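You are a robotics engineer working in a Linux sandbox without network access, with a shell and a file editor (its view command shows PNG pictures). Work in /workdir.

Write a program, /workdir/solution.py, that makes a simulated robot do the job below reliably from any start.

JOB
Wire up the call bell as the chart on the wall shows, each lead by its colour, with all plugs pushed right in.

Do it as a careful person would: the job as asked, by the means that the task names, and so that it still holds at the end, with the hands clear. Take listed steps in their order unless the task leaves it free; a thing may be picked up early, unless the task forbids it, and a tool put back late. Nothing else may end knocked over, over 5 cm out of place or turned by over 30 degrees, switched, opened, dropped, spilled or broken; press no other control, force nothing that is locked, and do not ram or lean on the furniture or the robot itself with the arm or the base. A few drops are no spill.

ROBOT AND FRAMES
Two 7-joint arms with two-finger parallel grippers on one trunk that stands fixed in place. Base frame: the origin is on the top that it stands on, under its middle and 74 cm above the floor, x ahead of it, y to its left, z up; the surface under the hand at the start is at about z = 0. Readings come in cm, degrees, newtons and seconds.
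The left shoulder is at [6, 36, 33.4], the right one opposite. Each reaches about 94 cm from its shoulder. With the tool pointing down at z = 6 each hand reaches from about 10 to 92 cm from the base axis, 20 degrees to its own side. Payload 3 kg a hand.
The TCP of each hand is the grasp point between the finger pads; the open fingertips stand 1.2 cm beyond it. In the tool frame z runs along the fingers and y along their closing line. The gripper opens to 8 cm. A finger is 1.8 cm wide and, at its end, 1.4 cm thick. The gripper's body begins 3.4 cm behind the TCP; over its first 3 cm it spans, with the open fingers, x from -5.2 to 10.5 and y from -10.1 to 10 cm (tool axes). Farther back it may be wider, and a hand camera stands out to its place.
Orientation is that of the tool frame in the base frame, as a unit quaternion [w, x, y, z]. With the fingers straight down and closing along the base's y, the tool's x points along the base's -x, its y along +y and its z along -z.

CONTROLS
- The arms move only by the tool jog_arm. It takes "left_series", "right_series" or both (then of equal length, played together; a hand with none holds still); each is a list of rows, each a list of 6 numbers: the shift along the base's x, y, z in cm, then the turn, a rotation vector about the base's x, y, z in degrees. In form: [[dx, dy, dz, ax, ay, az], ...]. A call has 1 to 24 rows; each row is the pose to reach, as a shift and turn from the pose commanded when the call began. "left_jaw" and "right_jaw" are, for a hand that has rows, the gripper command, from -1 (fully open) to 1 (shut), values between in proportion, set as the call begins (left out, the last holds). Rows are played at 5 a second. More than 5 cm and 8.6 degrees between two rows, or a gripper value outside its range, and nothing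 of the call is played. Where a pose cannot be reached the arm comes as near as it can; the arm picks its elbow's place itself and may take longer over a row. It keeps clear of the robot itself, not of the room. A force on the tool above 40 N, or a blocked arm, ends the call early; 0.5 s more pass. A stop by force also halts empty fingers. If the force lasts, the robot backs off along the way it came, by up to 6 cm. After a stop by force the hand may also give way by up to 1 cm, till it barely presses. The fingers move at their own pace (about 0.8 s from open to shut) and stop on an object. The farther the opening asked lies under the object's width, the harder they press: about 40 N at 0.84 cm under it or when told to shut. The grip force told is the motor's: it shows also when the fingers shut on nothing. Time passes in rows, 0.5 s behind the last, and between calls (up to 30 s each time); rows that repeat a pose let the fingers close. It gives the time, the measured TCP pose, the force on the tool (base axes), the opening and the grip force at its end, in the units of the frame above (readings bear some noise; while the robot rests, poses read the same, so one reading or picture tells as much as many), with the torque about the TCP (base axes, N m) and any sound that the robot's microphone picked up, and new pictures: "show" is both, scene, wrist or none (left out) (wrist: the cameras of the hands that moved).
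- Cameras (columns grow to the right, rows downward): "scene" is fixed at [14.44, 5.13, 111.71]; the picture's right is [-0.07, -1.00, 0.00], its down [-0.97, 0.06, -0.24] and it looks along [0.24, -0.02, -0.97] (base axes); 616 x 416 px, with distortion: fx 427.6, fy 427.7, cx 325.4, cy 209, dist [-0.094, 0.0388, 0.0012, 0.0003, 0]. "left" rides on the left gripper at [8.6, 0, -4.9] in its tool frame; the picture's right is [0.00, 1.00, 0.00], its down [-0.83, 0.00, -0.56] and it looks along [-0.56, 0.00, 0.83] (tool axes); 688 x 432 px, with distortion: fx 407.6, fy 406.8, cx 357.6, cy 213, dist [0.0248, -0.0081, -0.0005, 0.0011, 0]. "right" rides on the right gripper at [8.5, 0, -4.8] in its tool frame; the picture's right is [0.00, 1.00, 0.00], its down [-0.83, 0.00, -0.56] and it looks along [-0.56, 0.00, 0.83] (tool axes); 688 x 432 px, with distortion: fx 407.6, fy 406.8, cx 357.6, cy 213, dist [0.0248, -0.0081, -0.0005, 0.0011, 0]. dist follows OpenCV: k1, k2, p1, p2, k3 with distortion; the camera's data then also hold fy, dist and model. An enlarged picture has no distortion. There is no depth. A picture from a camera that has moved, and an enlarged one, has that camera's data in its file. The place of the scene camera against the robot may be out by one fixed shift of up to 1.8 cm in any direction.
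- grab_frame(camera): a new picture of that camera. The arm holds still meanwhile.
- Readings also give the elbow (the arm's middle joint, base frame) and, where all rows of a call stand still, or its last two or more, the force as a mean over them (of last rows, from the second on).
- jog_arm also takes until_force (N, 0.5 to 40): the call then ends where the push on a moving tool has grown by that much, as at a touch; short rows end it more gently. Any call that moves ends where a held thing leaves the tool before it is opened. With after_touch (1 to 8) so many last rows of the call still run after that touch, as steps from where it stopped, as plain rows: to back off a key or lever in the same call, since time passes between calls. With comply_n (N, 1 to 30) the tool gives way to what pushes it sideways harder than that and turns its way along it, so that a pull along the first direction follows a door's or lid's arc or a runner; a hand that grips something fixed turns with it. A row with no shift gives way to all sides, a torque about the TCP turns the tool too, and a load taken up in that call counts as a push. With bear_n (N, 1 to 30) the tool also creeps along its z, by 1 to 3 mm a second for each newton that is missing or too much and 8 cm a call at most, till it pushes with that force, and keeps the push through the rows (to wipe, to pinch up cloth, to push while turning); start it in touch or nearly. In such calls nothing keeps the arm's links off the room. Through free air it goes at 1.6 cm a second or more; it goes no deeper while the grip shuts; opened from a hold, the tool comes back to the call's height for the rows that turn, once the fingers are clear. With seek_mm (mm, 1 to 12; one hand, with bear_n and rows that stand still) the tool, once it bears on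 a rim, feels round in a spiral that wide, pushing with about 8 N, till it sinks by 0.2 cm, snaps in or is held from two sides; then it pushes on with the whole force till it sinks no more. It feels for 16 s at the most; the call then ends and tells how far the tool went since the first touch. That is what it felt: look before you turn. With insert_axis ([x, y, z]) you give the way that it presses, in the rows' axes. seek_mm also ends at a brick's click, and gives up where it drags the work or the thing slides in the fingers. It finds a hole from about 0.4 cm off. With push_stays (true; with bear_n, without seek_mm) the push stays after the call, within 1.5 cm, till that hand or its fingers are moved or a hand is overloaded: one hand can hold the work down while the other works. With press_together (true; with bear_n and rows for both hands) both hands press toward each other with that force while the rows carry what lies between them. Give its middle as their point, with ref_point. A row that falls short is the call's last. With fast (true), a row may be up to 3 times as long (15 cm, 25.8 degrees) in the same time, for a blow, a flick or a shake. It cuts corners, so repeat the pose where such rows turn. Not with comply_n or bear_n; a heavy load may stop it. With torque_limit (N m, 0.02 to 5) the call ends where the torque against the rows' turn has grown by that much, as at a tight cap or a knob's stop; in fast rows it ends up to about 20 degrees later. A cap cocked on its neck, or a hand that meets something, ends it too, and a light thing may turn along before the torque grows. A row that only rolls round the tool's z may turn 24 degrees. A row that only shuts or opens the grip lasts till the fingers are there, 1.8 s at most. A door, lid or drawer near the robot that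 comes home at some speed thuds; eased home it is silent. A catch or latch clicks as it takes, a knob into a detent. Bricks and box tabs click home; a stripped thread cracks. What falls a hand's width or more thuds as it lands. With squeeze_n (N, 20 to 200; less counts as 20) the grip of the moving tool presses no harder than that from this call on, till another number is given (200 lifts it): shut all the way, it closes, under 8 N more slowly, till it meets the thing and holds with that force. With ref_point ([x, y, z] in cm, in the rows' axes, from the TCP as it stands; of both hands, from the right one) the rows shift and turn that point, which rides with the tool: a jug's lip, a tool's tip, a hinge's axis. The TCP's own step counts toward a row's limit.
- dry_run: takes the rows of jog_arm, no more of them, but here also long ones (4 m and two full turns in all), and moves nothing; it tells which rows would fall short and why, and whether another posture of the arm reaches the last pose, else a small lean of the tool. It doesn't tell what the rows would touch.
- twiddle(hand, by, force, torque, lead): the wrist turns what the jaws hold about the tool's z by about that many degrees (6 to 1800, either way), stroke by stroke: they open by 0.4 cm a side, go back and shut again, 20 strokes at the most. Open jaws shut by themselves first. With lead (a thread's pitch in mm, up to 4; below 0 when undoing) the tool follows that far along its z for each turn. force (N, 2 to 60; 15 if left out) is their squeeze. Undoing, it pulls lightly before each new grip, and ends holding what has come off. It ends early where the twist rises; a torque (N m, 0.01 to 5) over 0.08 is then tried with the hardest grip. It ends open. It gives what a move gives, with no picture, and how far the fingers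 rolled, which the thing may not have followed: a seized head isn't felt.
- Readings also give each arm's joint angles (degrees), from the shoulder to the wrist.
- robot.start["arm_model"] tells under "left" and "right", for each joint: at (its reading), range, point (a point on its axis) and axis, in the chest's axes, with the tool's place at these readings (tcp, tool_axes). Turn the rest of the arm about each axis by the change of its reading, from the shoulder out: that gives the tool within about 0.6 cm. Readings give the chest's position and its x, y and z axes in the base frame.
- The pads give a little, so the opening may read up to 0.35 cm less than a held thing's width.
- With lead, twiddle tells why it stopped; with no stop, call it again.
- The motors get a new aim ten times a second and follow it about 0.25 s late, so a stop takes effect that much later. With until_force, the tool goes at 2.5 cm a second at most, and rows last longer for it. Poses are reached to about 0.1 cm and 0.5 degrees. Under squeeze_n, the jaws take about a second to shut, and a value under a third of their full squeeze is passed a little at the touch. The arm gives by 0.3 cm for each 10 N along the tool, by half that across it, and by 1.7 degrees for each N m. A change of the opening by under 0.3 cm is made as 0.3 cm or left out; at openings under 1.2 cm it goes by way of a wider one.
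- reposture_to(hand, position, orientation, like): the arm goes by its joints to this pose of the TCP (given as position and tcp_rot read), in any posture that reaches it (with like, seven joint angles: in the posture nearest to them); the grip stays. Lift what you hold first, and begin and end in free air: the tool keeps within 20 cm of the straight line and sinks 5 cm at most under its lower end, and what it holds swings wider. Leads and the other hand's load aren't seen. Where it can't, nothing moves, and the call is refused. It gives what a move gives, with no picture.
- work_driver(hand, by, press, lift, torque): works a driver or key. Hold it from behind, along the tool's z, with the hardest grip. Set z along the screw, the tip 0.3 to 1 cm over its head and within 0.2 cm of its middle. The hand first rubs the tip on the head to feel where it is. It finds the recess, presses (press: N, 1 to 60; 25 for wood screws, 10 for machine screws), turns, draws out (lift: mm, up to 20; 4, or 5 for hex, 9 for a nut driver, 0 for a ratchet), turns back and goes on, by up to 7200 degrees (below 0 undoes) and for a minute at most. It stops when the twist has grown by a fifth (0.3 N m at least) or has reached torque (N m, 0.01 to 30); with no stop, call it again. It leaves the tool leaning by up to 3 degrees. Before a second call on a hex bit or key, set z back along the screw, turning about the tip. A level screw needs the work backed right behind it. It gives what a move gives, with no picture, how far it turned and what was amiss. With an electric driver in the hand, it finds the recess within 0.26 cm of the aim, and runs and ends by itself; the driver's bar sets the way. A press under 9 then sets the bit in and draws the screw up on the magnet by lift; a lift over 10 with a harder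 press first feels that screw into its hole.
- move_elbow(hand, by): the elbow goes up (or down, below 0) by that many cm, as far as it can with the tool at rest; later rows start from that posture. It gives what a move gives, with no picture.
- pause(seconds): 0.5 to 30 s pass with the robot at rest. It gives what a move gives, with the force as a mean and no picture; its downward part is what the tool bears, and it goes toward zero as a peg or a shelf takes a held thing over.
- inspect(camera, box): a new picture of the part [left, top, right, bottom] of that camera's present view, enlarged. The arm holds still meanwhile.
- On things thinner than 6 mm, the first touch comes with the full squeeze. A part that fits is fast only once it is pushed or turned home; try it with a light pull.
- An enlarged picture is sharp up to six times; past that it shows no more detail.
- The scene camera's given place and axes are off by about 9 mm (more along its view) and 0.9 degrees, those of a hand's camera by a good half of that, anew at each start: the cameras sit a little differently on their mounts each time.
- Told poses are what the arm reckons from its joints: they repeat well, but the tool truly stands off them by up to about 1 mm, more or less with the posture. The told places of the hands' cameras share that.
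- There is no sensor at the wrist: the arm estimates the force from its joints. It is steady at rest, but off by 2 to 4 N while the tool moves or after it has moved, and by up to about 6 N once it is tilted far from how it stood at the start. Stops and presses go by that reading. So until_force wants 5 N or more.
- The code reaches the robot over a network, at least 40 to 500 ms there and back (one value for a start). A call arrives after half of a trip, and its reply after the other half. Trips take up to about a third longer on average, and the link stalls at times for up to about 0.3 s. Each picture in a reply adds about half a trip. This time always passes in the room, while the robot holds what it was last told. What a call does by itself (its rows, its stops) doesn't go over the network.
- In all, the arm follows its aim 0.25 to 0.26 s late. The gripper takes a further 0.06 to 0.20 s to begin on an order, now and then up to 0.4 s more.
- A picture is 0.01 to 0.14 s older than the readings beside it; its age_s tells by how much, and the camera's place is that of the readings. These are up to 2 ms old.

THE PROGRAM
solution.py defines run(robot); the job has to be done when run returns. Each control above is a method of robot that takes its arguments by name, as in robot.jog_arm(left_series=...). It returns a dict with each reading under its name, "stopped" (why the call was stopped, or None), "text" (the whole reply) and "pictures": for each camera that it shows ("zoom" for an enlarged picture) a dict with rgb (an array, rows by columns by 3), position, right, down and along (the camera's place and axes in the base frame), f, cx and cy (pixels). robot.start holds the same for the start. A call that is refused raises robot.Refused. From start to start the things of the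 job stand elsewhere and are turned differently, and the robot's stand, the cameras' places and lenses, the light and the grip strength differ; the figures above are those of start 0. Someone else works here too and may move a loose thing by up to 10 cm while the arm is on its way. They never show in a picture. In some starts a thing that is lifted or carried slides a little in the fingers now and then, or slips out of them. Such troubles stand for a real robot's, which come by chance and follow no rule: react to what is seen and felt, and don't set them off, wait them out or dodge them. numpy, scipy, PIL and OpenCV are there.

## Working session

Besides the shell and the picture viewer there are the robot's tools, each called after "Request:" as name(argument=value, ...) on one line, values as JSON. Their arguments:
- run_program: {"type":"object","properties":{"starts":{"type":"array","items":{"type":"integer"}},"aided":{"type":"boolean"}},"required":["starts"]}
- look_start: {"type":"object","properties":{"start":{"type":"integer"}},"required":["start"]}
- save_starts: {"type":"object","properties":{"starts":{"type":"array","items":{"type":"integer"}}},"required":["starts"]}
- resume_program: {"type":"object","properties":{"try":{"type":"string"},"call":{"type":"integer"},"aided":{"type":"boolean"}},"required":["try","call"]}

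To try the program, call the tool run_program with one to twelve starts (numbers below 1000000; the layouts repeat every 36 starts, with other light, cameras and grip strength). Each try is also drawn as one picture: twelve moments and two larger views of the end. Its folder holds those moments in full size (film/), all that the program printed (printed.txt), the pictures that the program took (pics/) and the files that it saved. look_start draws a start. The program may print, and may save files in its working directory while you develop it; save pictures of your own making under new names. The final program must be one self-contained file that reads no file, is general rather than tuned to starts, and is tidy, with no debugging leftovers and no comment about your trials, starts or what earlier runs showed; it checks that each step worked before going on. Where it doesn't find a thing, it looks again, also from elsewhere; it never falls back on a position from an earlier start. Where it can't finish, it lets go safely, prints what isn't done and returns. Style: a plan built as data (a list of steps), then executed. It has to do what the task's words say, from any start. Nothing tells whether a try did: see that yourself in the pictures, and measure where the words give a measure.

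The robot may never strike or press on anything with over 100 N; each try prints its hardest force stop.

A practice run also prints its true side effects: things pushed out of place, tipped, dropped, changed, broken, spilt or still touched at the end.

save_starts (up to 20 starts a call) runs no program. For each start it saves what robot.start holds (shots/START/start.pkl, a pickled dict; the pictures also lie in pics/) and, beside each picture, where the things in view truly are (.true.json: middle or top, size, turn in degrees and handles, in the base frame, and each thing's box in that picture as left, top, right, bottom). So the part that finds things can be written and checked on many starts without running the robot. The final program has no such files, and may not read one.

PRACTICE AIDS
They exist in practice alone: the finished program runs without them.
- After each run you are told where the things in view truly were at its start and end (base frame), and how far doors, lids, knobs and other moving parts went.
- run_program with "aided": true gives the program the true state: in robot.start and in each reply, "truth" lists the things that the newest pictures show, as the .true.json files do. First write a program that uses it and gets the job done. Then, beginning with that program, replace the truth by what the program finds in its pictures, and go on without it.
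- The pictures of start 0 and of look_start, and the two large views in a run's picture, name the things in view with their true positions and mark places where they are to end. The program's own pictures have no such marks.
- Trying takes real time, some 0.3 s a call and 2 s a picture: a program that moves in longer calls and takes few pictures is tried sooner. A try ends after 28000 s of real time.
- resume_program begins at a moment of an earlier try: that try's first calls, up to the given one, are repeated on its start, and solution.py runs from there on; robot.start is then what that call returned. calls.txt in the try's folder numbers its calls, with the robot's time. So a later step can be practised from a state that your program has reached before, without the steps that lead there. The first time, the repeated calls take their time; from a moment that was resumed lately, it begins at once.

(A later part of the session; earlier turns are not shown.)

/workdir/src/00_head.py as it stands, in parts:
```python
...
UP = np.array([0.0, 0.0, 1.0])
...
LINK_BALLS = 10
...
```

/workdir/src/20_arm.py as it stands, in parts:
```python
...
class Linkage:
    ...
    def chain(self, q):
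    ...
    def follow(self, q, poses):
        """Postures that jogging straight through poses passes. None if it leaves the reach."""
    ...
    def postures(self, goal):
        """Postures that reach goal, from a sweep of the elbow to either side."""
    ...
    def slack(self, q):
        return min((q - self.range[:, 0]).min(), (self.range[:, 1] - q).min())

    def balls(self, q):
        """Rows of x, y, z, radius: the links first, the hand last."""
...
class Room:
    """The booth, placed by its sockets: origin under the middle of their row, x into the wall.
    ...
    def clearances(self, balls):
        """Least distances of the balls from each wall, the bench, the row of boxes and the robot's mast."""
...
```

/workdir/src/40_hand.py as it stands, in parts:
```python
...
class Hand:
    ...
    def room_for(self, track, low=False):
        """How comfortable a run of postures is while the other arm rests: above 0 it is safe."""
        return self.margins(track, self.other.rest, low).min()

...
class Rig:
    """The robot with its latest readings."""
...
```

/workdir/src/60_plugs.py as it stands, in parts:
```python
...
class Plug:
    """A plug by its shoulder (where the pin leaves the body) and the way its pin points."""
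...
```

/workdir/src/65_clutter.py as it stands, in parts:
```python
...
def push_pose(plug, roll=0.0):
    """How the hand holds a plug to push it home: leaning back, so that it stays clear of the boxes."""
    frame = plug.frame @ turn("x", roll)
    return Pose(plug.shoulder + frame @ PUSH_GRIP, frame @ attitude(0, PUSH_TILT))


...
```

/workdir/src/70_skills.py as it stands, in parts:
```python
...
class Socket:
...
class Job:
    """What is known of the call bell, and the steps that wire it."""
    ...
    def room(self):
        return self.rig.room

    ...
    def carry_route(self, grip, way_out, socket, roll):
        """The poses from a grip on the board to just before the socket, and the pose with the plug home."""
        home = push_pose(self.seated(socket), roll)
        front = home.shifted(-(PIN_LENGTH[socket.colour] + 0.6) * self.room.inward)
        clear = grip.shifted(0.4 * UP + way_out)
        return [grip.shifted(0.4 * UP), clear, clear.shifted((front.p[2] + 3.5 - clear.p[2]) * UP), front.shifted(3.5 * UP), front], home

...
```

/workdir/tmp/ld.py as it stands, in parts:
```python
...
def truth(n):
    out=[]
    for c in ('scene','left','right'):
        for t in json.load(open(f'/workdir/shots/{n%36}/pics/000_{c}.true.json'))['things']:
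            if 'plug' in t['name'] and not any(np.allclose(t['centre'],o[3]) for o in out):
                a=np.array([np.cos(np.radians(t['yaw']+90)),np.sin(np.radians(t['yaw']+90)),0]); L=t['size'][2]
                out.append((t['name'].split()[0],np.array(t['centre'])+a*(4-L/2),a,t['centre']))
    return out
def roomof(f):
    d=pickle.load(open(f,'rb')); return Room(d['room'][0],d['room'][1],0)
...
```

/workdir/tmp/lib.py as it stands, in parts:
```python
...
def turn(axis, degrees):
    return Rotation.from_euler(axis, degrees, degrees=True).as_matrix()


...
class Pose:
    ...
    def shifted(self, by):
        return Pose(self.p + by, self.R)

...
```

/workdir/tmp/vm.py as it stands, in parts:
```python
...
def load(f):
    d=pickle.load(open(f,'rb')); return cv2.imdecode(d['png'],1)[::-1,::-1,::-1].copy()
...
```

View /workdir/tmp/m.png

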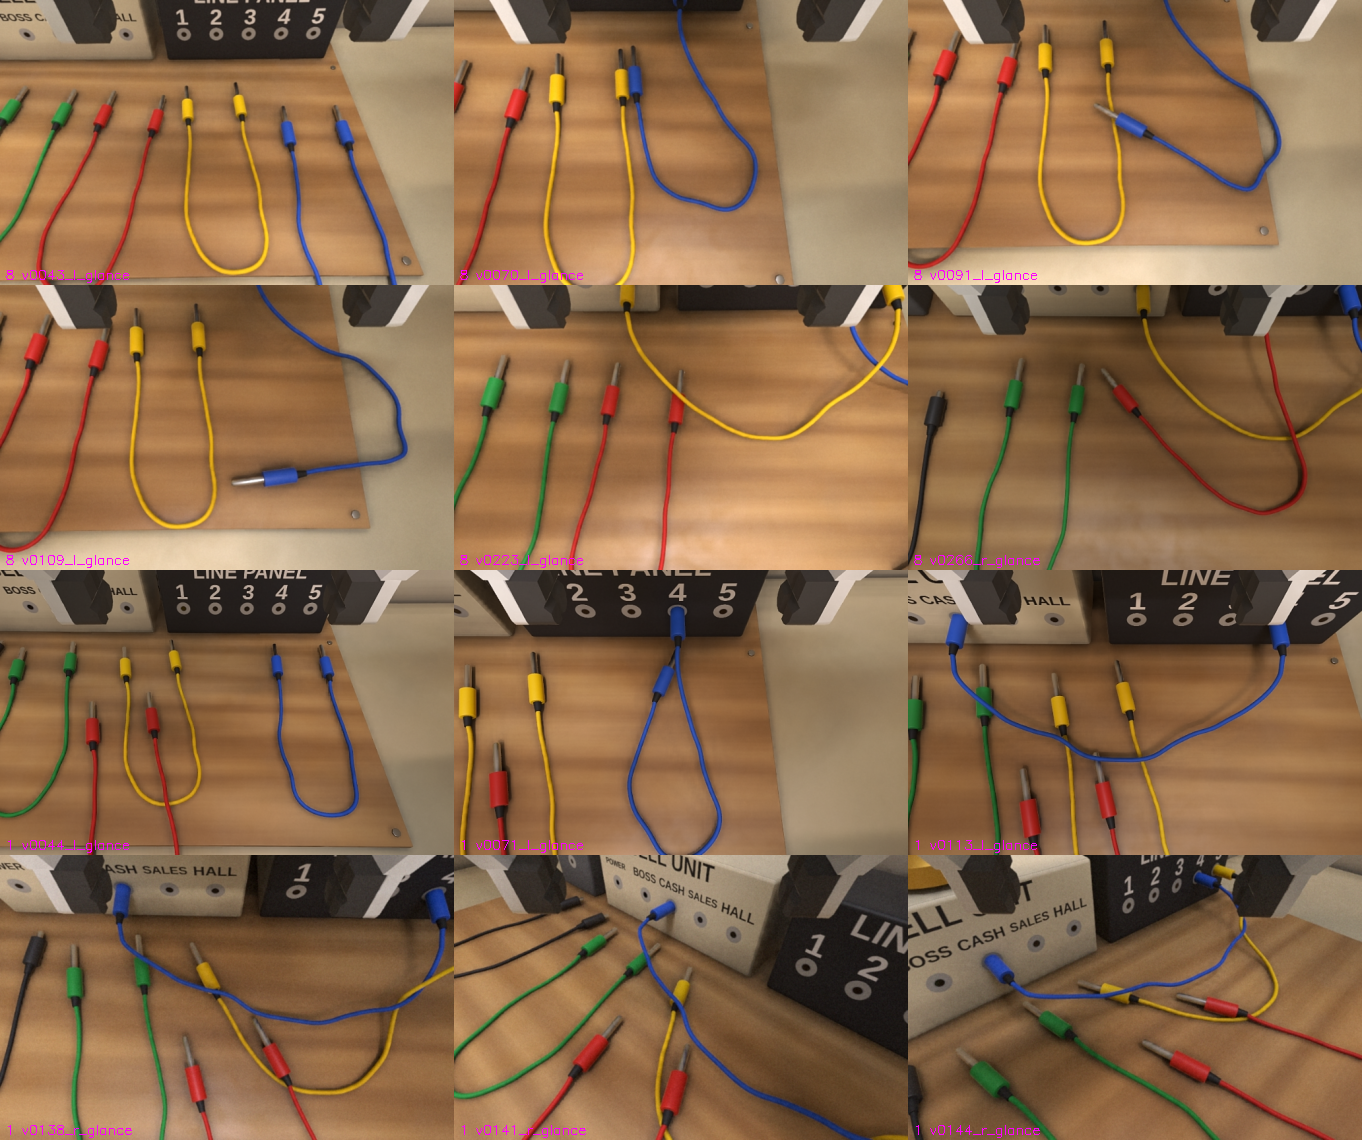

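```bash
cd /workdir && cat tmp/fake.py; cat > tmp/k1.py <<'E'
exec(open('/workdir/tmp/ld.py').read())
class R: pass
r=R(); r.start=pickle.load(open('/workdir/shots/0/start.pkl','rb'))
rig=Rig(r); rig.room=Room([50.5,2.5,0],0,0)
for side,h in rig.hands.items():
    print(side, h.arm.range.tolist())
t=time.time()
for yaw in (-90,-60,-30,0,30,60,90):
    print('yaw',yaw)
    for x in (46,41,36,31,26):
        row=''
        for y in range(32,-33,-4):
            p=Plug('red',[x,y,1.3],turn('z',yaw)[:,0]); g=push_pose(p)
            s=''
            for side,h in rig.hands.items():
                c=max([h.room_for([q],True) for q in h.arm.postures(g)],default=-9)
                s+=side[0].upper() if c>5 else side[0] if c>0 else '.'
            row+=s+' '
        print(x,row)
print(time.time()-t)
E
python3 tmp/k1.py
```

```text
import sys,pickle,numpy as np,os
src=open('solution.py').read(); G={}; exec(src,G)
class Fake:
    class Refused(Exception): pass
    def __init__(s,n):
        s.start=pickle.load(open(f'/workdir/shots/{n}/start.pkl','rb')); s.st=dict(s.start); s.A={h:G['Linkage'](s.start,h) for h in('left','right')}
    def set(s,h,q):
        p=s.A[h].chain(np.array(q))[0]; s.st=dict(s.st); s.st['pictures']={}
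        s.st[h+'_position']=np.round(p.p,2).tolist(); s.st[h+'_tcp_rot']=np.roll(G['Rotation'].from_matrix(p.R).as_quat(),1); s.st[h+'_joint angles']=q; return s.st
    def reposture_to(s,hand,position,orientation,like): return s.set(hand,like)
    def jog_arm(s,**k):
        h='left' if 'left_series' in k else 'right'; q=np.array(s.st[h+'_joint angles']); p=s.A[h].chain(q)[0]
        return s.set(h,s.A[h].follow(q,[G['Pose'](p.p+r[:3],G['rotmat'](r[3:])@p.R) for r in k[h+'_series']])[-1])
    def grab_frame(s,camera):
        r=dict(s.st); r['pictures']={camera:s.start['pictures'][camera]}; return r
os.chdir('tmp'); os.makedirs('f',exist_ok=True); os.chdir('f')
for n in sys.argv[1:]: G['run'](Fake(int(n)))
left [[-164.0, 164.0], [-99.0, 99.0], [-164.0, 164.0], [6.0, 174.0], [-164.0, 164.0], [-33.0, 179.0], [-209.0, 119.0]]
right [[-164.0, 164.0], [-99.0, 99.0], [-164.0, 164.0], [6.0, 174.0], [-164.0, 164.0], [-33.0, 179.0], [-209.0, 119.0]]
yaw -90
46 L. L. L. LR LR LR LR LR L. Lr Lr LR LR LR LR LR LR 
41 L. L. LR LR LR LR LR LR LR L. L. Lr LR LR LR LR LR 
36 L. L. LR LR LR LR LR LR LR LR LR L. Lr LR LR LR LR 
31 l. LR LR LR LR LR LR LR LR LR .R LR L. Lr LR LR LR 
26 .. l. LR LR LR LR LR LR LR LR .R LR LR Lr LR Lr L. 
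yaw -60
46 L. L. Lr Lr Lr LR .R LR LR LR LR LR LR LR LR LR LR 
41 L. L. L. L. L. L. Lr .r LR LR LR LR LR LR LR LR LR 
36 L. L. L. L. L. L. L. .. lr Lr LR LR LR LR LR LR Lr 
31 L. L. L. L. .. .. .. .. .r lr LR LR LR LR LR L. L. 
26 .. .. .. .. .. .. .. .. .. .. l. Lr LR Lr L. L. L. 
yaw -30
46 LR LR .R .R .R lR lR LR LR LR LR LR LR LR L. L. L. 
41 LR LR .R .R .R .R .R lR LR LR LR LR LR L. L. L. L. 
36 .r .R .r .R .r .R .R .R .R .R LR LR LR L. L. L. L. 
31 .. .. .. .. .r .r .R .R LR LR .R LR LR L. L. L. L. 
26 .. .. .. .. .. .r .r .. l. Lr Lr Lr Lr L. L. L. l. 
yaw 0
46 .R .R .R .R .R .R .R LR LR LR L. L. L. L. L. L. L. 
41 .R .R .R .R .R .R .R .R LR L. L. L. L. L. L. L. L. 
36 .R .R .R .R .R .R .R .R LR L. L. L. L. L. L. L. L. 
31 .. .R .R .R .R .R .R .R LR L. L. L. L. L. L. L. .. 
26 .. .. .r .R .R .R .R lR LR Lr L. L. L. L. l. .. .. 
yaw 30
46 .R .R .R LR LR LR LR LR LR LR Lr Lr L. L. L. LR LR 
41 .R .R .R .R LR LR LR LR LR Lr L. L. L. L. L. LR LR 
36 .R .R .R .R LR LR LR L. L. L. L. L. l. L. l. L. l. 
31 .R .R .R .R LR LR L. LR LR Lr Lr l. l. .. .. .. .. 
26 .r .R .R .R lR lR lR lR .r .r l. l. .. .. .. .. .. 
yaw 60
46 LR LR LR LR LR LR LR LR LR LR L. LR lR lR lR .R .R 
41 LR LR LR LR LR LR LR LR LR l. lR .R .R .R .R .R .R 
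36 lR LR LR LR LR LR LR lR lr .. .R .R .R .R .R .R .R 
31 .R .R LR LR LR LR LR lr l. .. .. .. .. .R .R .R .R 
26 .R .R .R lR LR lR .r .. .. .. .. .. .. .. .. .. .. 
yaw 90
46 LR LR LR LR LR LR lR lR .R LR LR LR LR LR .R .R .R 
41 LR LR LR LR LR lR .R .R LR LR LR LR LR LR LR .R .R 
36 LR LR LR LR lR .R LR LR LR LR LR LR LR LR LR .R .R 
31 LR LR LR lR .R LR L. LR LR LR LR LR LR LR LR LR .r 
26 .R lR LR lR LR LR L. LR LR LR LR LR LR LR LR .r .. 
29.675836324691772
```

```bash
cd /workdir && cat > tmp/k2.py <<'E'
exec(open('/workdir/tmp/ld.py').read())
for n in range(36):
    T=truth(n); s=''
    for c in ('black','green','red','yellow','blue'):
        P=sorted([t for t in T if t[0]==c],key=lambda t:-t[1][1])
        s+=c[:3]+' '+' '.join('%2.0f,%3.0f'%(t[1][0],t[1][1]) for t in P).ljust(13)+' | '
    print('%2d'%n,s)
E
python3 tmp/k2.py
```

```text
 0 bla 30, 26 32, 19 | gre 44, 14 41,  8 | red 45,  2 45, -5 | yel 40, -9 40,-16 | blu 39,-20 39,-26 | 
 1 bla 47, 26 47, 19 | gre 43, 15 45,  8 | red 34,  2 35, -4 | yel 44,  1 45, -6 | blu 44,-21 44,-27 | 
 2 bla 39, 25 41, 19 | gre 35, 13 32,  6 | red 45,  7 44,  0 | yel 33, -7 33,-14 | blu 36,-20 38,-27 | 
 3 bla 39, 30 39, 23 | gre 42, 13 42,  6 | red 34,  3 34, -4 | yel 40, -9 42,-16 | blu 39,-20 40,-27 | 
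 4 bla 41, 30 44, 23 | gre 38, 18 38, 11 | red 36,  7 36,  1 | yel 37, -4 36,-11 | blu 34,-15 33,-21 | 
 5 bla 31, 19 31, 13 | gre 38, 16 40,  9 | red 40,  4 41, -3 | yel 33, -9 33,-16 | blu 43,-19 44,-25 | 
 6 bla 33, 24 33, 18 | gre 45, 14 45,  7 | red 33,  2 34, -5 | yel 44, -7 43,-14 | blu 32,-12 32,-19 | 
 7 bla 44, 25 44, 18 | gre 44, 13 44,  7 | red 43,  2 41, -4 | yel 40, -9 38,-15 | blu 44,-21 44,-28 | 
 8 bla 39, 29 39, 22 | gre 41, 14 41,  7 | red 40,  2 39, -4 | yel 41, -8 42,-15 | blu 37,-21 37,-27 | 
 9 bla 45, 29        | gre 41, 15 38,  9 | red 39,  3 38, -4 | yel 38, -9 36,-16 | blu 44,-19 43,-26 | 
10 bla 45, 28 45, 21 | gre 39, 16 38,  9 | red 44,  5 44, -1 | yel 33, -3 34, -9 | blu 41,-18 40,-25 | 
11 bla 37, 29 38, 22 | gre 36, 13 35,  6 | red 38,  1 38, -5 | yel 45, -9 45,-16 | blu 39,-21 39,-27 | 
12 bla 37, 23 34, 17 | gre 45, 16 42, 10 | red 40,  3 39, -3 | yel 43, -9 42,-16 | blu 39,-20 40,-27 | 
13 bla 42, 23 38, 17 | gre 45, 14 44,  7 | red 36,  3 39, -4 | yel 36,-10 38,-16 | blu 40,-20 41,-27 | 
14 bla 31, 26 33, 19 | gre 42, 14 43,  7 | red 42,  2 42, -4 | yel 34,-11 31,-16 | blu 45,-12 44,-18 | 
15 bla 44, 24 41, 18 | gre 41, 14 40,  7 | red 37,  3 35, -4 | yel 43, -9 40,-16 | blu 39,-20 40,-27 | 
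16 bla 43, 28 39, 22 | gre 38, 14 35,  8 | red 39,  3 41, -3 | yel 45, -9 45,-16 | blu 44,-21 45,-28 | 
17 bla 40, 25 43, 19 | gre 39, 12 38,  8 | red 42,  3 42, -4 | yel 41, -9 40,-16 | blu 42,-21 42,-28 | 
18 bla 34, 25 35, 20 | gre 36, 12 31,  7 | red 42,  3 40, -3 | yel 38, -9 40,-16 | blu 42,-21 42,-28 | 
19 bla 43, 32 45, 26 | gre 32, 23 32, 14 | red 43,  7 42,  1 | yel 29, -2 31, -9 | blu 42,-13 40,-20 | 
20 bla 40, 25 39, 18 | gre 34, 12 32,  6 | red 41,  3 44, -3 | yel 35,-10 34,-16 | blu 46,-19 46,-25 | 
21 bla 34, 17 35, 11 | gre 41, 13 37,  6 | red 45,  1 45, -5 | yel 32, -2 34, -8 | blu 38,-18 38,-25 | 
22 bla 31, 24 30, 17 | gre 38, 16 38,  9 | red 39,  3 42, -3 | yel 40,-10 37,-15 | blu 42,-20 42,-27 | 
23 bla 45, 29 44, 23 | gre 35,  7 34,  1 | red 44, 10 45,  3 | yel 35, -7 36,-14 | blu 42,-18 42,-25 | 
24 bla 39, 25 36, 18 | gre 45, 16 44,  9 | red 34,  3 34, -4 | yel 39, -9 41,-15 | blu 33,-20 32,-27 | 
25 bla 34, 30 36, 24 | gre 44, 23 45, 16 | red 35,  8 35,  1 | yel               | blu               | 
26 bla 37, 18 33,  8 | gre 44, 13 45,  6 | red 38,  2 39, -4 | yel 37, -9 37,-16 | blu 44,-20 42,-27 | 
27 bla 31, 24 32, 17 | gre 43, 13 43,  6 | red 38,  3 38, -4 | yel 46, -4 44,-10 | blu 45,-17 44,-24 | 
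28 bla 33, 25 33, 18 | gre 33, 12 31,  6 | red 45,  3 43, -4 | yel 34, -8 35,-15 | blu 45,-13 44,-20 | 
29 bla 38, 28 36, 22 | gre 45, 23 43, 17 | red 32, 14 33,  8 | yel 31, -3 30,-11 | blu 43,-17 41,-23 | 
30 bla 36, 19 36, 12 | gre 33,  5 31, -1 | red 45,  8 43,  1 | yel 45, -4 46,-11 | blu 36,-12 38,-18 | 
31 bla 45, 29 47, 22 | gre 45, 17 46, 10 | red 39,  3 38, -3 | yel 37, -8 38,-15 | blu 37,-20 40,-26 | 
32 bla 41, 28 43, 22 | gre 36, 14 38,  7 | red 42,  2 43, -5 | yel 34,-10 35,-16 | blu 45,-16 42,-22 | 
33 bla 40, 26 38, 20 | gre 44, 16 44,  9 | red 45,  3 43, -4 | yel 45, -9 44,-16 | blu 44,-20 44,-27 | 
34 bla 48, 24 46, 18 | gre 43, 13 43,  7 | red 41,  1 41, -5 | yel 42, -9 41,-16 | blu 43,-21 43,-28 | 
35 bla 41, 30 42, 23 | gre 34, 15 35,  9 | red 45,  3 45, -4 | yel 37, -9 37,-16 | blu 44,-20 43,-27 | 
```

```bash
cd /workdir && cat > tmp/k3.py <<'E'
exec(open('/workdir/tmp/ld.py').read())
class R: pass
r=R(); r.start=pickle.load(open('/workdir/shots/8/start.pkl','rb'))
rig=Rig(r); rig.room=roomof('runs/010_start8/v0284_l_peek.pkl'); h=rig.hands['left']
q0=np.array([78, 18, -50, 153, -33, -4, 65.]); q1=np.array([91,-21,-63,157,-70,30,87.])
for q in (np.array([67, 27, -41, 149, -32, -10, 66.]),q0,q1):
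    b=h.arm.balls(q); print(h.arm.chain(q)[0].p, rig.room.clearances(b[:LINK_BALLS]), h.arm.slack(q))
print(np.c_[h.arm.balls(q1)[:12],[rig.room.clearances(b[None]) for b in h.arm.balls(q1)[:12]]])
p=h.arm.chain(q0)[0]
tr=h.arm.follow(q0,[Pose([41.35,13.64,18.72],p.R)])
for q in tr: print(np.round(q), rig.room.clearances(h.arm.balls(q)[:LINK_BALLS]))
E
python3 tmp/k3.py; grep -h -e leant -e 'press of' runs/*/log.txt | sort | uniq -c | sort -rn | head; sed -n '343,352p' runs/010_start8/log.txt | cut -c1-200; grep -n '^28[7-9]\|^29[0-1]' runs/010_start8/calls.txt | cut -c1-300
```

```text
[48.15 14.38  6.06] [10.07  9.58 64.72 15.01  7.34 18.78] 23.0
[46.15 13.32 10.02] [11.96  9.58 67.16 18.95 11.62 17.7 ] 21.0
[41.28 13.42 18.89] [13.22 -1.06 72.   24.46 21.2  23.68] 17.0
[[ 6.02 36.01 33.41  9.   44.04  9.58 83.92 24.46 39.37 23.68]
 [ 6.12 41.67 48.16  7.5  45.45  5.43 91.07 40.71 48.23 31.69]
 [ 6.21 47.33 62.92  7.   45.86  0.27 97.23 55.96 58.62 36.37]
 [16.31 48.64 62.34  7.   35.76 -1.06 98.56 55.39 51.8  42.13]
 [10.68 38.76 66.17  7.   41.38  8.83 88.67 59.22 58.23 30.16]
 [20.23 41.52 68.5   7.   31.84  6.06 91.44 61.55 54.9  36.89]
 [24.14 35.74 59.34  7.5  27.42 11.33 85.17 51.89 44.5  37.73]
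 [28.7  29.   48.64 10.   20.35 15.56 75.94 38.69 30.49 32.  ]
 [38.82 22.46 40.2   7.   13.22 25.09 72.41 33.24 21.2  37.92]
 [27.7  22.06 35.7   7.   24.34 25.5  72.   28.75 24.13 27.62]
 [32.29 13.47 41.14  5.5  21.24 35.59 64.91 35.69 26.74 30.19]
 [35.66 13.45 32.8   7.   16.37 34.11 63.39 25.84 16.54 29.99]]
    183       ['hardest press of base, trunk or arm so far: 140 N']
      1       ['the right tool went since the first touch: [1.2, 0.0, 0.05]', 'heard: snap', 'hardest press of base, trunk or arm so far: 140 N']
      1       ['the right tool went since the first touch: [0.67, 0.0, 0.1]', 'heard: snap', 'hardest press of base, trunk or arm so far: 140 N']
      1       ['the right tool went since the first touch: [0.52, 0.0, 0.03]', 'heard: snap', 'hardest press of base, trunk or arm so far: 140 N']
      1       ['the left tool went since the first touch: [1.19, -0.1, 0.0]', 'heard: snap', 'hardest press of base, trunk or arm so far: 140 N']
      1       ['the left forearm leant on something, up to 142 N', 'hardest press of base, trunk or arm so far: 140 N']
SETBACK the left hand did not get to its place (stopped in row 6 (left hand): the arm was blocked (forearm on something outside); the commanded pose is now the measured one)
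===== red 2
#290 t=571.5 reposture_to left 0 {} -> p=[33.96, -0.06, 32.04] F=[3.3, 1.2, 0.4] o=2.41 g=0.0 q=[69, -16, -16, 137, -5, 58, 56] DEV 0 
      ['hardest press of base, trunk or arm so far: 140 N']
#291 t=574.1 reposture_to left 0 {} -> p=[27.98, 35.01, 60.01] F=[0.5, -0.2, -0.3] o=2.41 g=0.1 q=[2, -52, 0, 121, 0, 111, 3] DEV 0 
      ['hardest press of base, trunk or arm so far: 140 N']
#292 t=577.2 reposture_to right 0 {} -> p=[25.03, 17.53, 23.16] F=[-0.1, -1.2, -0.5] o=7.99 g=0.0 q=[82, 10, -12, 121, 3, 49, 68] DEV 5 
      ['hardest press of base, trunk or arm so far: 140 N']
#293 t=578.4 jog_arm right 3 {'right_jaw': -1.0} -> p=[25.06, 17.51, 23.18] F=[0.0, -1.2, -0.5] o=7.99 g=0.0 q=[82, 10, -12, 121, 3, 49, 68]  
      ['hardest press of base, trunk or arm so far: 140 N']
287:287 563.8 s jog_arm
288:288 566.5 s jog_arm
289:289 569.1 s jog_arm
290:290 571.5 s reposture_to
291:291 574.1 s reposture_toTraceback (most recent call last):
  File "/workdir/tmp/k3.py", line 11, in <module>
    for q in tr: print(np.round(q), rig.room.clearances(h.arm.balls(q)[:LINK_BALLS]))
             ^^
TypeError: 'NoneType' object is not iterable
```

```bash
cd /workdir && cat > tmp/k4.py <<'E'
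exec(open('/workdir/tmp/ld.py').read())
class R: pass
r=R(); r.start=pickle.load(open('/workdir/shots/0/start.pkl','rb'))
sh=float(sys.argv[1])
job=Job(r); job.rig.room=Room([50.5,2.5+sh,0],0,0)
def best(h,path):
    out=-99
    for q in h.arm.postures(path[0]):
        if h.room_for([q],True)>out:
            tr=h.arm.follow(q,path[1:])
            if tr: out=max(out,h.room_for(tr,True))
    return out
for name,ys,y0,yaws in (('red L',14,2.5,(0,35,55)),('red R',-12,-4,(0,-35,-55)),('blue L',9.5,-20,(0,20)),('blue R',-21,-26,(0,-50,-75)),('yel L',.5,-9,(0,35,55)),('yel R',-25.5,-16,(0,-35,-55)),('gre L',5,14,(0,35,55)),('gre R',-7.5,7.5,(0,)),('bla L',30.5,26,(0,35)),('bla R',19.5,19,(0,-35))):
    s=Socket(np.array([50.5,ys+sh,5.1])); s.colour='black' if name[:3]=='bla' else 'red'
    for yaw in yaws:
        row=''
        for x in (44,35,31):
            g=push_pose(Plug('red',[x,y0+sh,1.3],turn('z',yaw)[:,0]))
            route,home=job.carry_route(g,np.zeros(3),s,0)
            A=[g.shifted(-4.5*g.R[:,2]+6*UP),g.shifted(-4.5*g.R[:,2]),g]+route[:3]
            B=route[2:]+[home,home.shifted(-4.5*home.R[:,2]),home.shifted(-4.5*home.R[:,2]+4*UP)]
            for h in job.hands:
                a=best(h,A); b=best(h,B[1:]) if a>0 else -99; ab=best(h,A+B[1:]) if b>0 else -99
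                row+=' %s %3.0f %3.0f %3.0f'%(h.side[0],a,b,ab)
            row+=' |'
        print(name.ljust(6),'%3d'%yaw,row.replace('-99','  .'))
E
python3 tmp/k4.py 0 > tmp/o1 & python3 tmp/k4.py 5 > tmp/o2; wait; cat tmp/o1; echo; cat tmp/o2
```

```text
red L    0  l  22  -1   . r  28  43  28 | l  13  -1   . r  20  43  20 | l   9  -1   . r  13  43  13 |
red L   35  l  23  -1   . r  29  43  11 | l  11  -1   . r  12  43   6 | l   8  -1   . r   7  43   5 |
red L   55  l   9  -1   . r  30  43  11 | l   2  -1   . r   .   .   . | l  -2   .   . r   .   .   . |
red R    0  l  30  43  30 r  19  16  15 | l  20  43  20 r  10  16  10 | l  14  43  14 r   6  16   6 |
red R  -35  l  27  43  12 r  21  16  15 | l  12  43   8 r  11  16  11 | l   7  43   7 r  10  16  10 |
red R  -55  l  31  43  13 r  13  16  13 | l   4  43   3 r   3  16   3 | l   .   .   . r   1  16   1 |
blue L   0  l  32  23  18 r   .   .   . | l  17  23  17 r -18   .   . | l  13  23  13 r   .   .   . |
blue L  20  l  18  23  18 r   .   .   . | l   9  23   9 r   .   .   . | l  -3   .   . r   .   .   . |
blue R   0  l  32  37  32 r  -7   .   . | l   8  37   8 r   .   .   . | l -11   .   . r   .   .   . |
blue R -50  l  36  37  24 r  10  -3   . | l  41  37  31 r  -2   .   . | l  37  37  30 r  -3   .   . |
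blue R -75  l  45  37  11 r  17  -3   . | l  36  37  31 r   5  -3   . | l  41  37  28 r   0  -3   . |
yel L    0  l  35  30  29 r  12  31  12 | l  22  30  22 r   4  31   4 | l  15  30  15 r   1  31   1 |
yel L   35  l  13  30  13 r   .   .   . | l   6  30   6 r   .   .   . | l   1  30   1 r -21   .   . |
yel L   55  l   5  30   5 r  20  31   1 | l -14   .   . r -13   .   . | l -21   .   . r   .   .   . |
yel R    0  l  31  39  31 r   3   .   . | l  18  39  18 r  -5   .   . | l  15  39  15 r   .   .   . |
yel R  -35  l  29  39  26 r  14   .   . | l  25  39  25 r   4   .   . | l  23  39  23 r   1   .   . |
yel R  -55  l  36  39  22 r  21   .   . | l  37  39  20 r  10   .   . | l  32  39  16 r   6   .   . |
gre L    0  l   5  26   5 r  35  36  35 | l  -1   .   . r  19  36  19 | l  -2   .   . r  14  36  14 |
gre L   35  l  16  26  16 r  28  36  24 | l   7  26   7 r  22  36  21 | l   3  26   3 r  20  36  20 |
gre L   55  l  22  26  22 r  35  36  20 | l  13  26  13 r  36  36  14 | l   9  26   9 r  32  36  13 |
gre R    0  l  14  38  14 r  33  25  21 | l   5  38   5 r  20  25  20 | l   2  38   1 r  15  25  15 |
bla L    0  l  -7   .   . r  32  36  32 | l   .   .   . r   8  36   8 | l   .   .   . r -11   .   . |
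bla L   35  l   5   .   . r  37  36  34 | l   .   .   . r  39  36  36 | l   .   .   . r  34  36  34 |
bla R    0  l -11   .   . r  33  44  33 | l  -8   .   . r  19  44  19 | l   .   .   . r  16  44  16 |
bla R  -35  l   .   .   . r  12  44  12 | l   .   .   . r  -0   .   . | l   .   .   . r  -4   .   . |

red L    0  l  14   1   8 r  33  41  33 | l   5   1   5 r  20  41  20 | l   2   1   2 r  15  41  15 |
red L   35  l  24   1   8 r  29  41  16 | l  14   1   8 r  12  41  12 | l  11   1   6 r  11  41  11 |
red L   55  l  15   1   8 r  35  41  14 | l   7   1   7 r  28  41  10 | l   3   1   3 r   .   .   . |
red R    0  l  23  38  23 r  26  25  22 | l  15  38  15 r  18  25  18 | l   9  38   9 r  13  25  13 |
red R  -35  l   .   .   . r  18  25  18 | l   .   .   . r  10  25  10 | l   7  38   2 r   5  25   5 |
red R  -55  l  26  38   8 r   6  25   6 | l   .   .   . r  -1   .   . | l  -5   .   . r  -2   .   . |
blue L   0  l  33   3  13 r   4  41   4 | l  21   3  12 r  -3   .   . | l  15   3  11 r   .   .   . |
blue L  20  l  20   3  12 r   .   .   . | l  10   3  10 r   .   .   . | l   5   3   5 r   .   .   . |
blue R   0  l  30  39  30 r   .   .   . | l  18  39  18 r   .   .   . | l  12  39  12 r   .   .   . |
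blue R -50  l  34  39  24 r  13  -5   . | l  35  39  25 r   3  -5   . | l  31  39  25 r  -1   .   . |
blue R -75  l  45  39  12 r  20  -5   . | l  37  39  24 r  10  -5   . | l  40  39  21 r   5  -5   . |
yel L    0  l  30  26  24 r  19  36  19 | l  20  26  20 r  10  36  10 | l  14  26  14 r   6  36   6 |
yel L   35  l  18  26  18 r   .   .   . | l   7  26   7 r   .   .   . | l   4  26   4 r   .   .   . |
yel L   55  l   8  26   8 r   .   .   . | l  -7   .   . r   .   .   . | l -13   .   . r -16   .   . |
yel R    0  l  34  38  34 r  10  -7   . | l  20  38  20 r   1  -7   . | l  14  38  14 r  -2   .   . |
yel R  -35  l  24  38  22 r  19  -7   . | l  21  38  16 r  10  -7   . | l  19  38  16 r   7  -7   . |
yel R  -55  l  38  38  17 r  17  -7   . | l  32  38  13 r   9  -7   . | l  28  38  11 r   6  -7   . |
gre L    0  l  -5   .   . r  33  41  33 | l  -8   .   . r  19  41  19 | l   .   .   . r  16  41  16 |
gre L   35  l  12  22  11 r  30  41  29 | l   1  22   1 r  29  41  28 | l   0  22  -3 r  28  41  28 |
gre L   55  l  18  22  16 r  34  41  25 | l   7  22   7 r  37  41  21 | l   2  22   2 r  33  41  19 |
gre R    0  l   7  33   7 r  33  28  27 | l   1  33   1 r  19  28  19 | l  -3   .   . r  16  28  16 |
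bla L    0  l -19   .   . r  31  23  23 | l   .   .   . r  -6   .   . | l   .   .   . r -28   .   . |
bla L   35  l   6   1   6 r  39  23  23 | l   .   .   . r  32  23  23 | l   .   .   . r  13  23  13 |
bla R    0  l   .   .   . r  32  41  32 | l   .   .   . r  15  41  15 | l   .   .   . r  -2   .   . |
bla R  -35  l   .   .   . r  12  41  12 | l   .   .   . r  -6   .   . | l   .   .   . r -20   .   . |
```

```bash
cd /workdir && for r in runs/009* runs/010*; do grep -A7 'moving draw' $r/log.txt | grep -B1 "jaw': 1.0" | grep -v '^--' | sed 's/ q=.*//; s/jog_arm//' | cut -c1-130; done 2>/dev/null | head -40; grep -h 'it sank' runs/010_start8/log.txt | head -2 | sed 's/.*stopped in/stopped in/'; python3 - <<'E'
import pickle
d=pickle.load(open('/workdir/runs/010_start8/v0284_l_peek.pkl','rb')); print(d['state'].keys())
E
ls -d runs/*
```

```text
#81 t=136.5  left 13 {'until_force': 8.0} -> p=[39.56, -17.86, 1.86] F=[1.1, 0.5, -1.8] o=1.54 g=0.0
#82 t=138.1  left 3 {'left_jaw': 1.0} -> p=[39.56, -17.86, 1.86] F=[1.6, 0.6, -2.1] o=0.23 g=41.4
#170 t=329.0  right 12 {'until_force': 8.0} -> p=[38.82, 0.8, 1.86] F=[-0.2, -0.9, 0.9] o=1.45 g=0.0
#171 t=330.4  right 3 {'right_jaw': 1.0} -> p=[38.82, 0.8, 1.86] F=[-0.3, -1.0, 1.2] o=0.2 g=41.0
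#80 t=133.3  left 13 {'until_force': 8.0} -> p=[29.67, -18.98, 1.82] F=[0.0, 1.0, 2.4] o=1.48 g=0.0
#81 t=134.7  left 3 {'left_jaw': 1.0} -> p=[29.67, -18.97, 1.82] F=[1.0, 1.2, 1.8] o=0.3 g=25.0
#101 t=171.6  left 12 {'until_force': 8.0} -> p=[28.53, -22.8, 2.03] F=[2.3, -0.2, 1.9] o=1.48 g=0.0
#102 t=173.0  left 3 {'left_jaw': 1.0} -> p=[28.54, -22.8, 2.03] F=[2.3, -0.3, 1.9] o=0.3 g=24.5
#119 t=207.1  left 11 {'until_force': 8.0} -> p=[25.37, -25.77, 2.01] F=[0.6, 1.9, 1.7] o=1.52 g=0.1
#120 t=208.7  left 3 {'left_jaw': 1.0} -> p=[25.37, -25.77, 2.01] F=[0.6, 2.1, 1.5] o=0.3 g=24.4
#135 t=240.8  right 12 {'until_force': 8.0} -> p=[29.55, -36.99, 1.95] F=[1.6, -0.1, -1.4] o=1.55 g=0.1
#136 t=242.1  right 3 {'right_jaw': 1.0} -> p=[29.55, -36.99, 1.94] F=[1.6, -0.1, -1.5] o=0.0 g=17.6
#151 t=273.2  right 12 {'until_force': 8.0} -> p=[29.47, -36.93, 2.0] F=[-0.3, 0.6, 1.3] o=1.52 g=0.1
#152 t=274.6  right 3 {'right_jaw': 1.0} -> p=[29.47, -36.93, 2.0] F=[-0.3, 0.6, 1.3] o=0.0 g=19.6
#167 t=305.8  right 12 {'until_force': 8.0} -> p=[29.54, -36.89, 2.01] F=[1.2, -1.4, -0.7] o=1.52 g=0.0
#168 t=307.2  right 3 {'right_jaw': 1.0} -> p=[29.54, -36.89, 2.01] F=[1.2, -1.4, -0.7] o=0.0 g=19.9
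#233 t=444.8  left 13 {'until_force': 8.0} -> p=[32.6, -3.45, 1.84] F=[0.1, -0.2, 3.0] o=1.44 g=0.1
#234 t=446.2  left 3 {'left_jaw': 1.0} -> p=[32.6, -3.45, 1.84] F=[-0.3, 0.3, 2.2] o=0.3 g=24.9
stopped in row 2 (left hand): it sank and bears again, or is held from two sides; the commanded pose is now th
stopped in row 2 (left hand): it sank and bears again, or is held from two sides; the commanded pose is now th
dict_keys(['stopped', 'text', '2.67 times; it has an f, cx and cy of its own', 'truth'])
runs/002_start1
runs/004_start0
runs/005_start0
runs/006_start0
runs/007_start0
runs/007_start1
runs/007_start12
runs/007_start13
runs/007_start19
runs/007_start2
runs/007_start25
runs/007_start29
runs/007_start30
runs/007_start4
runs/007_start6
runs/007_start9
runs/008_start8
runs/009_start1
runs/009_start8
runs/010_start1
runs/010_start8
```

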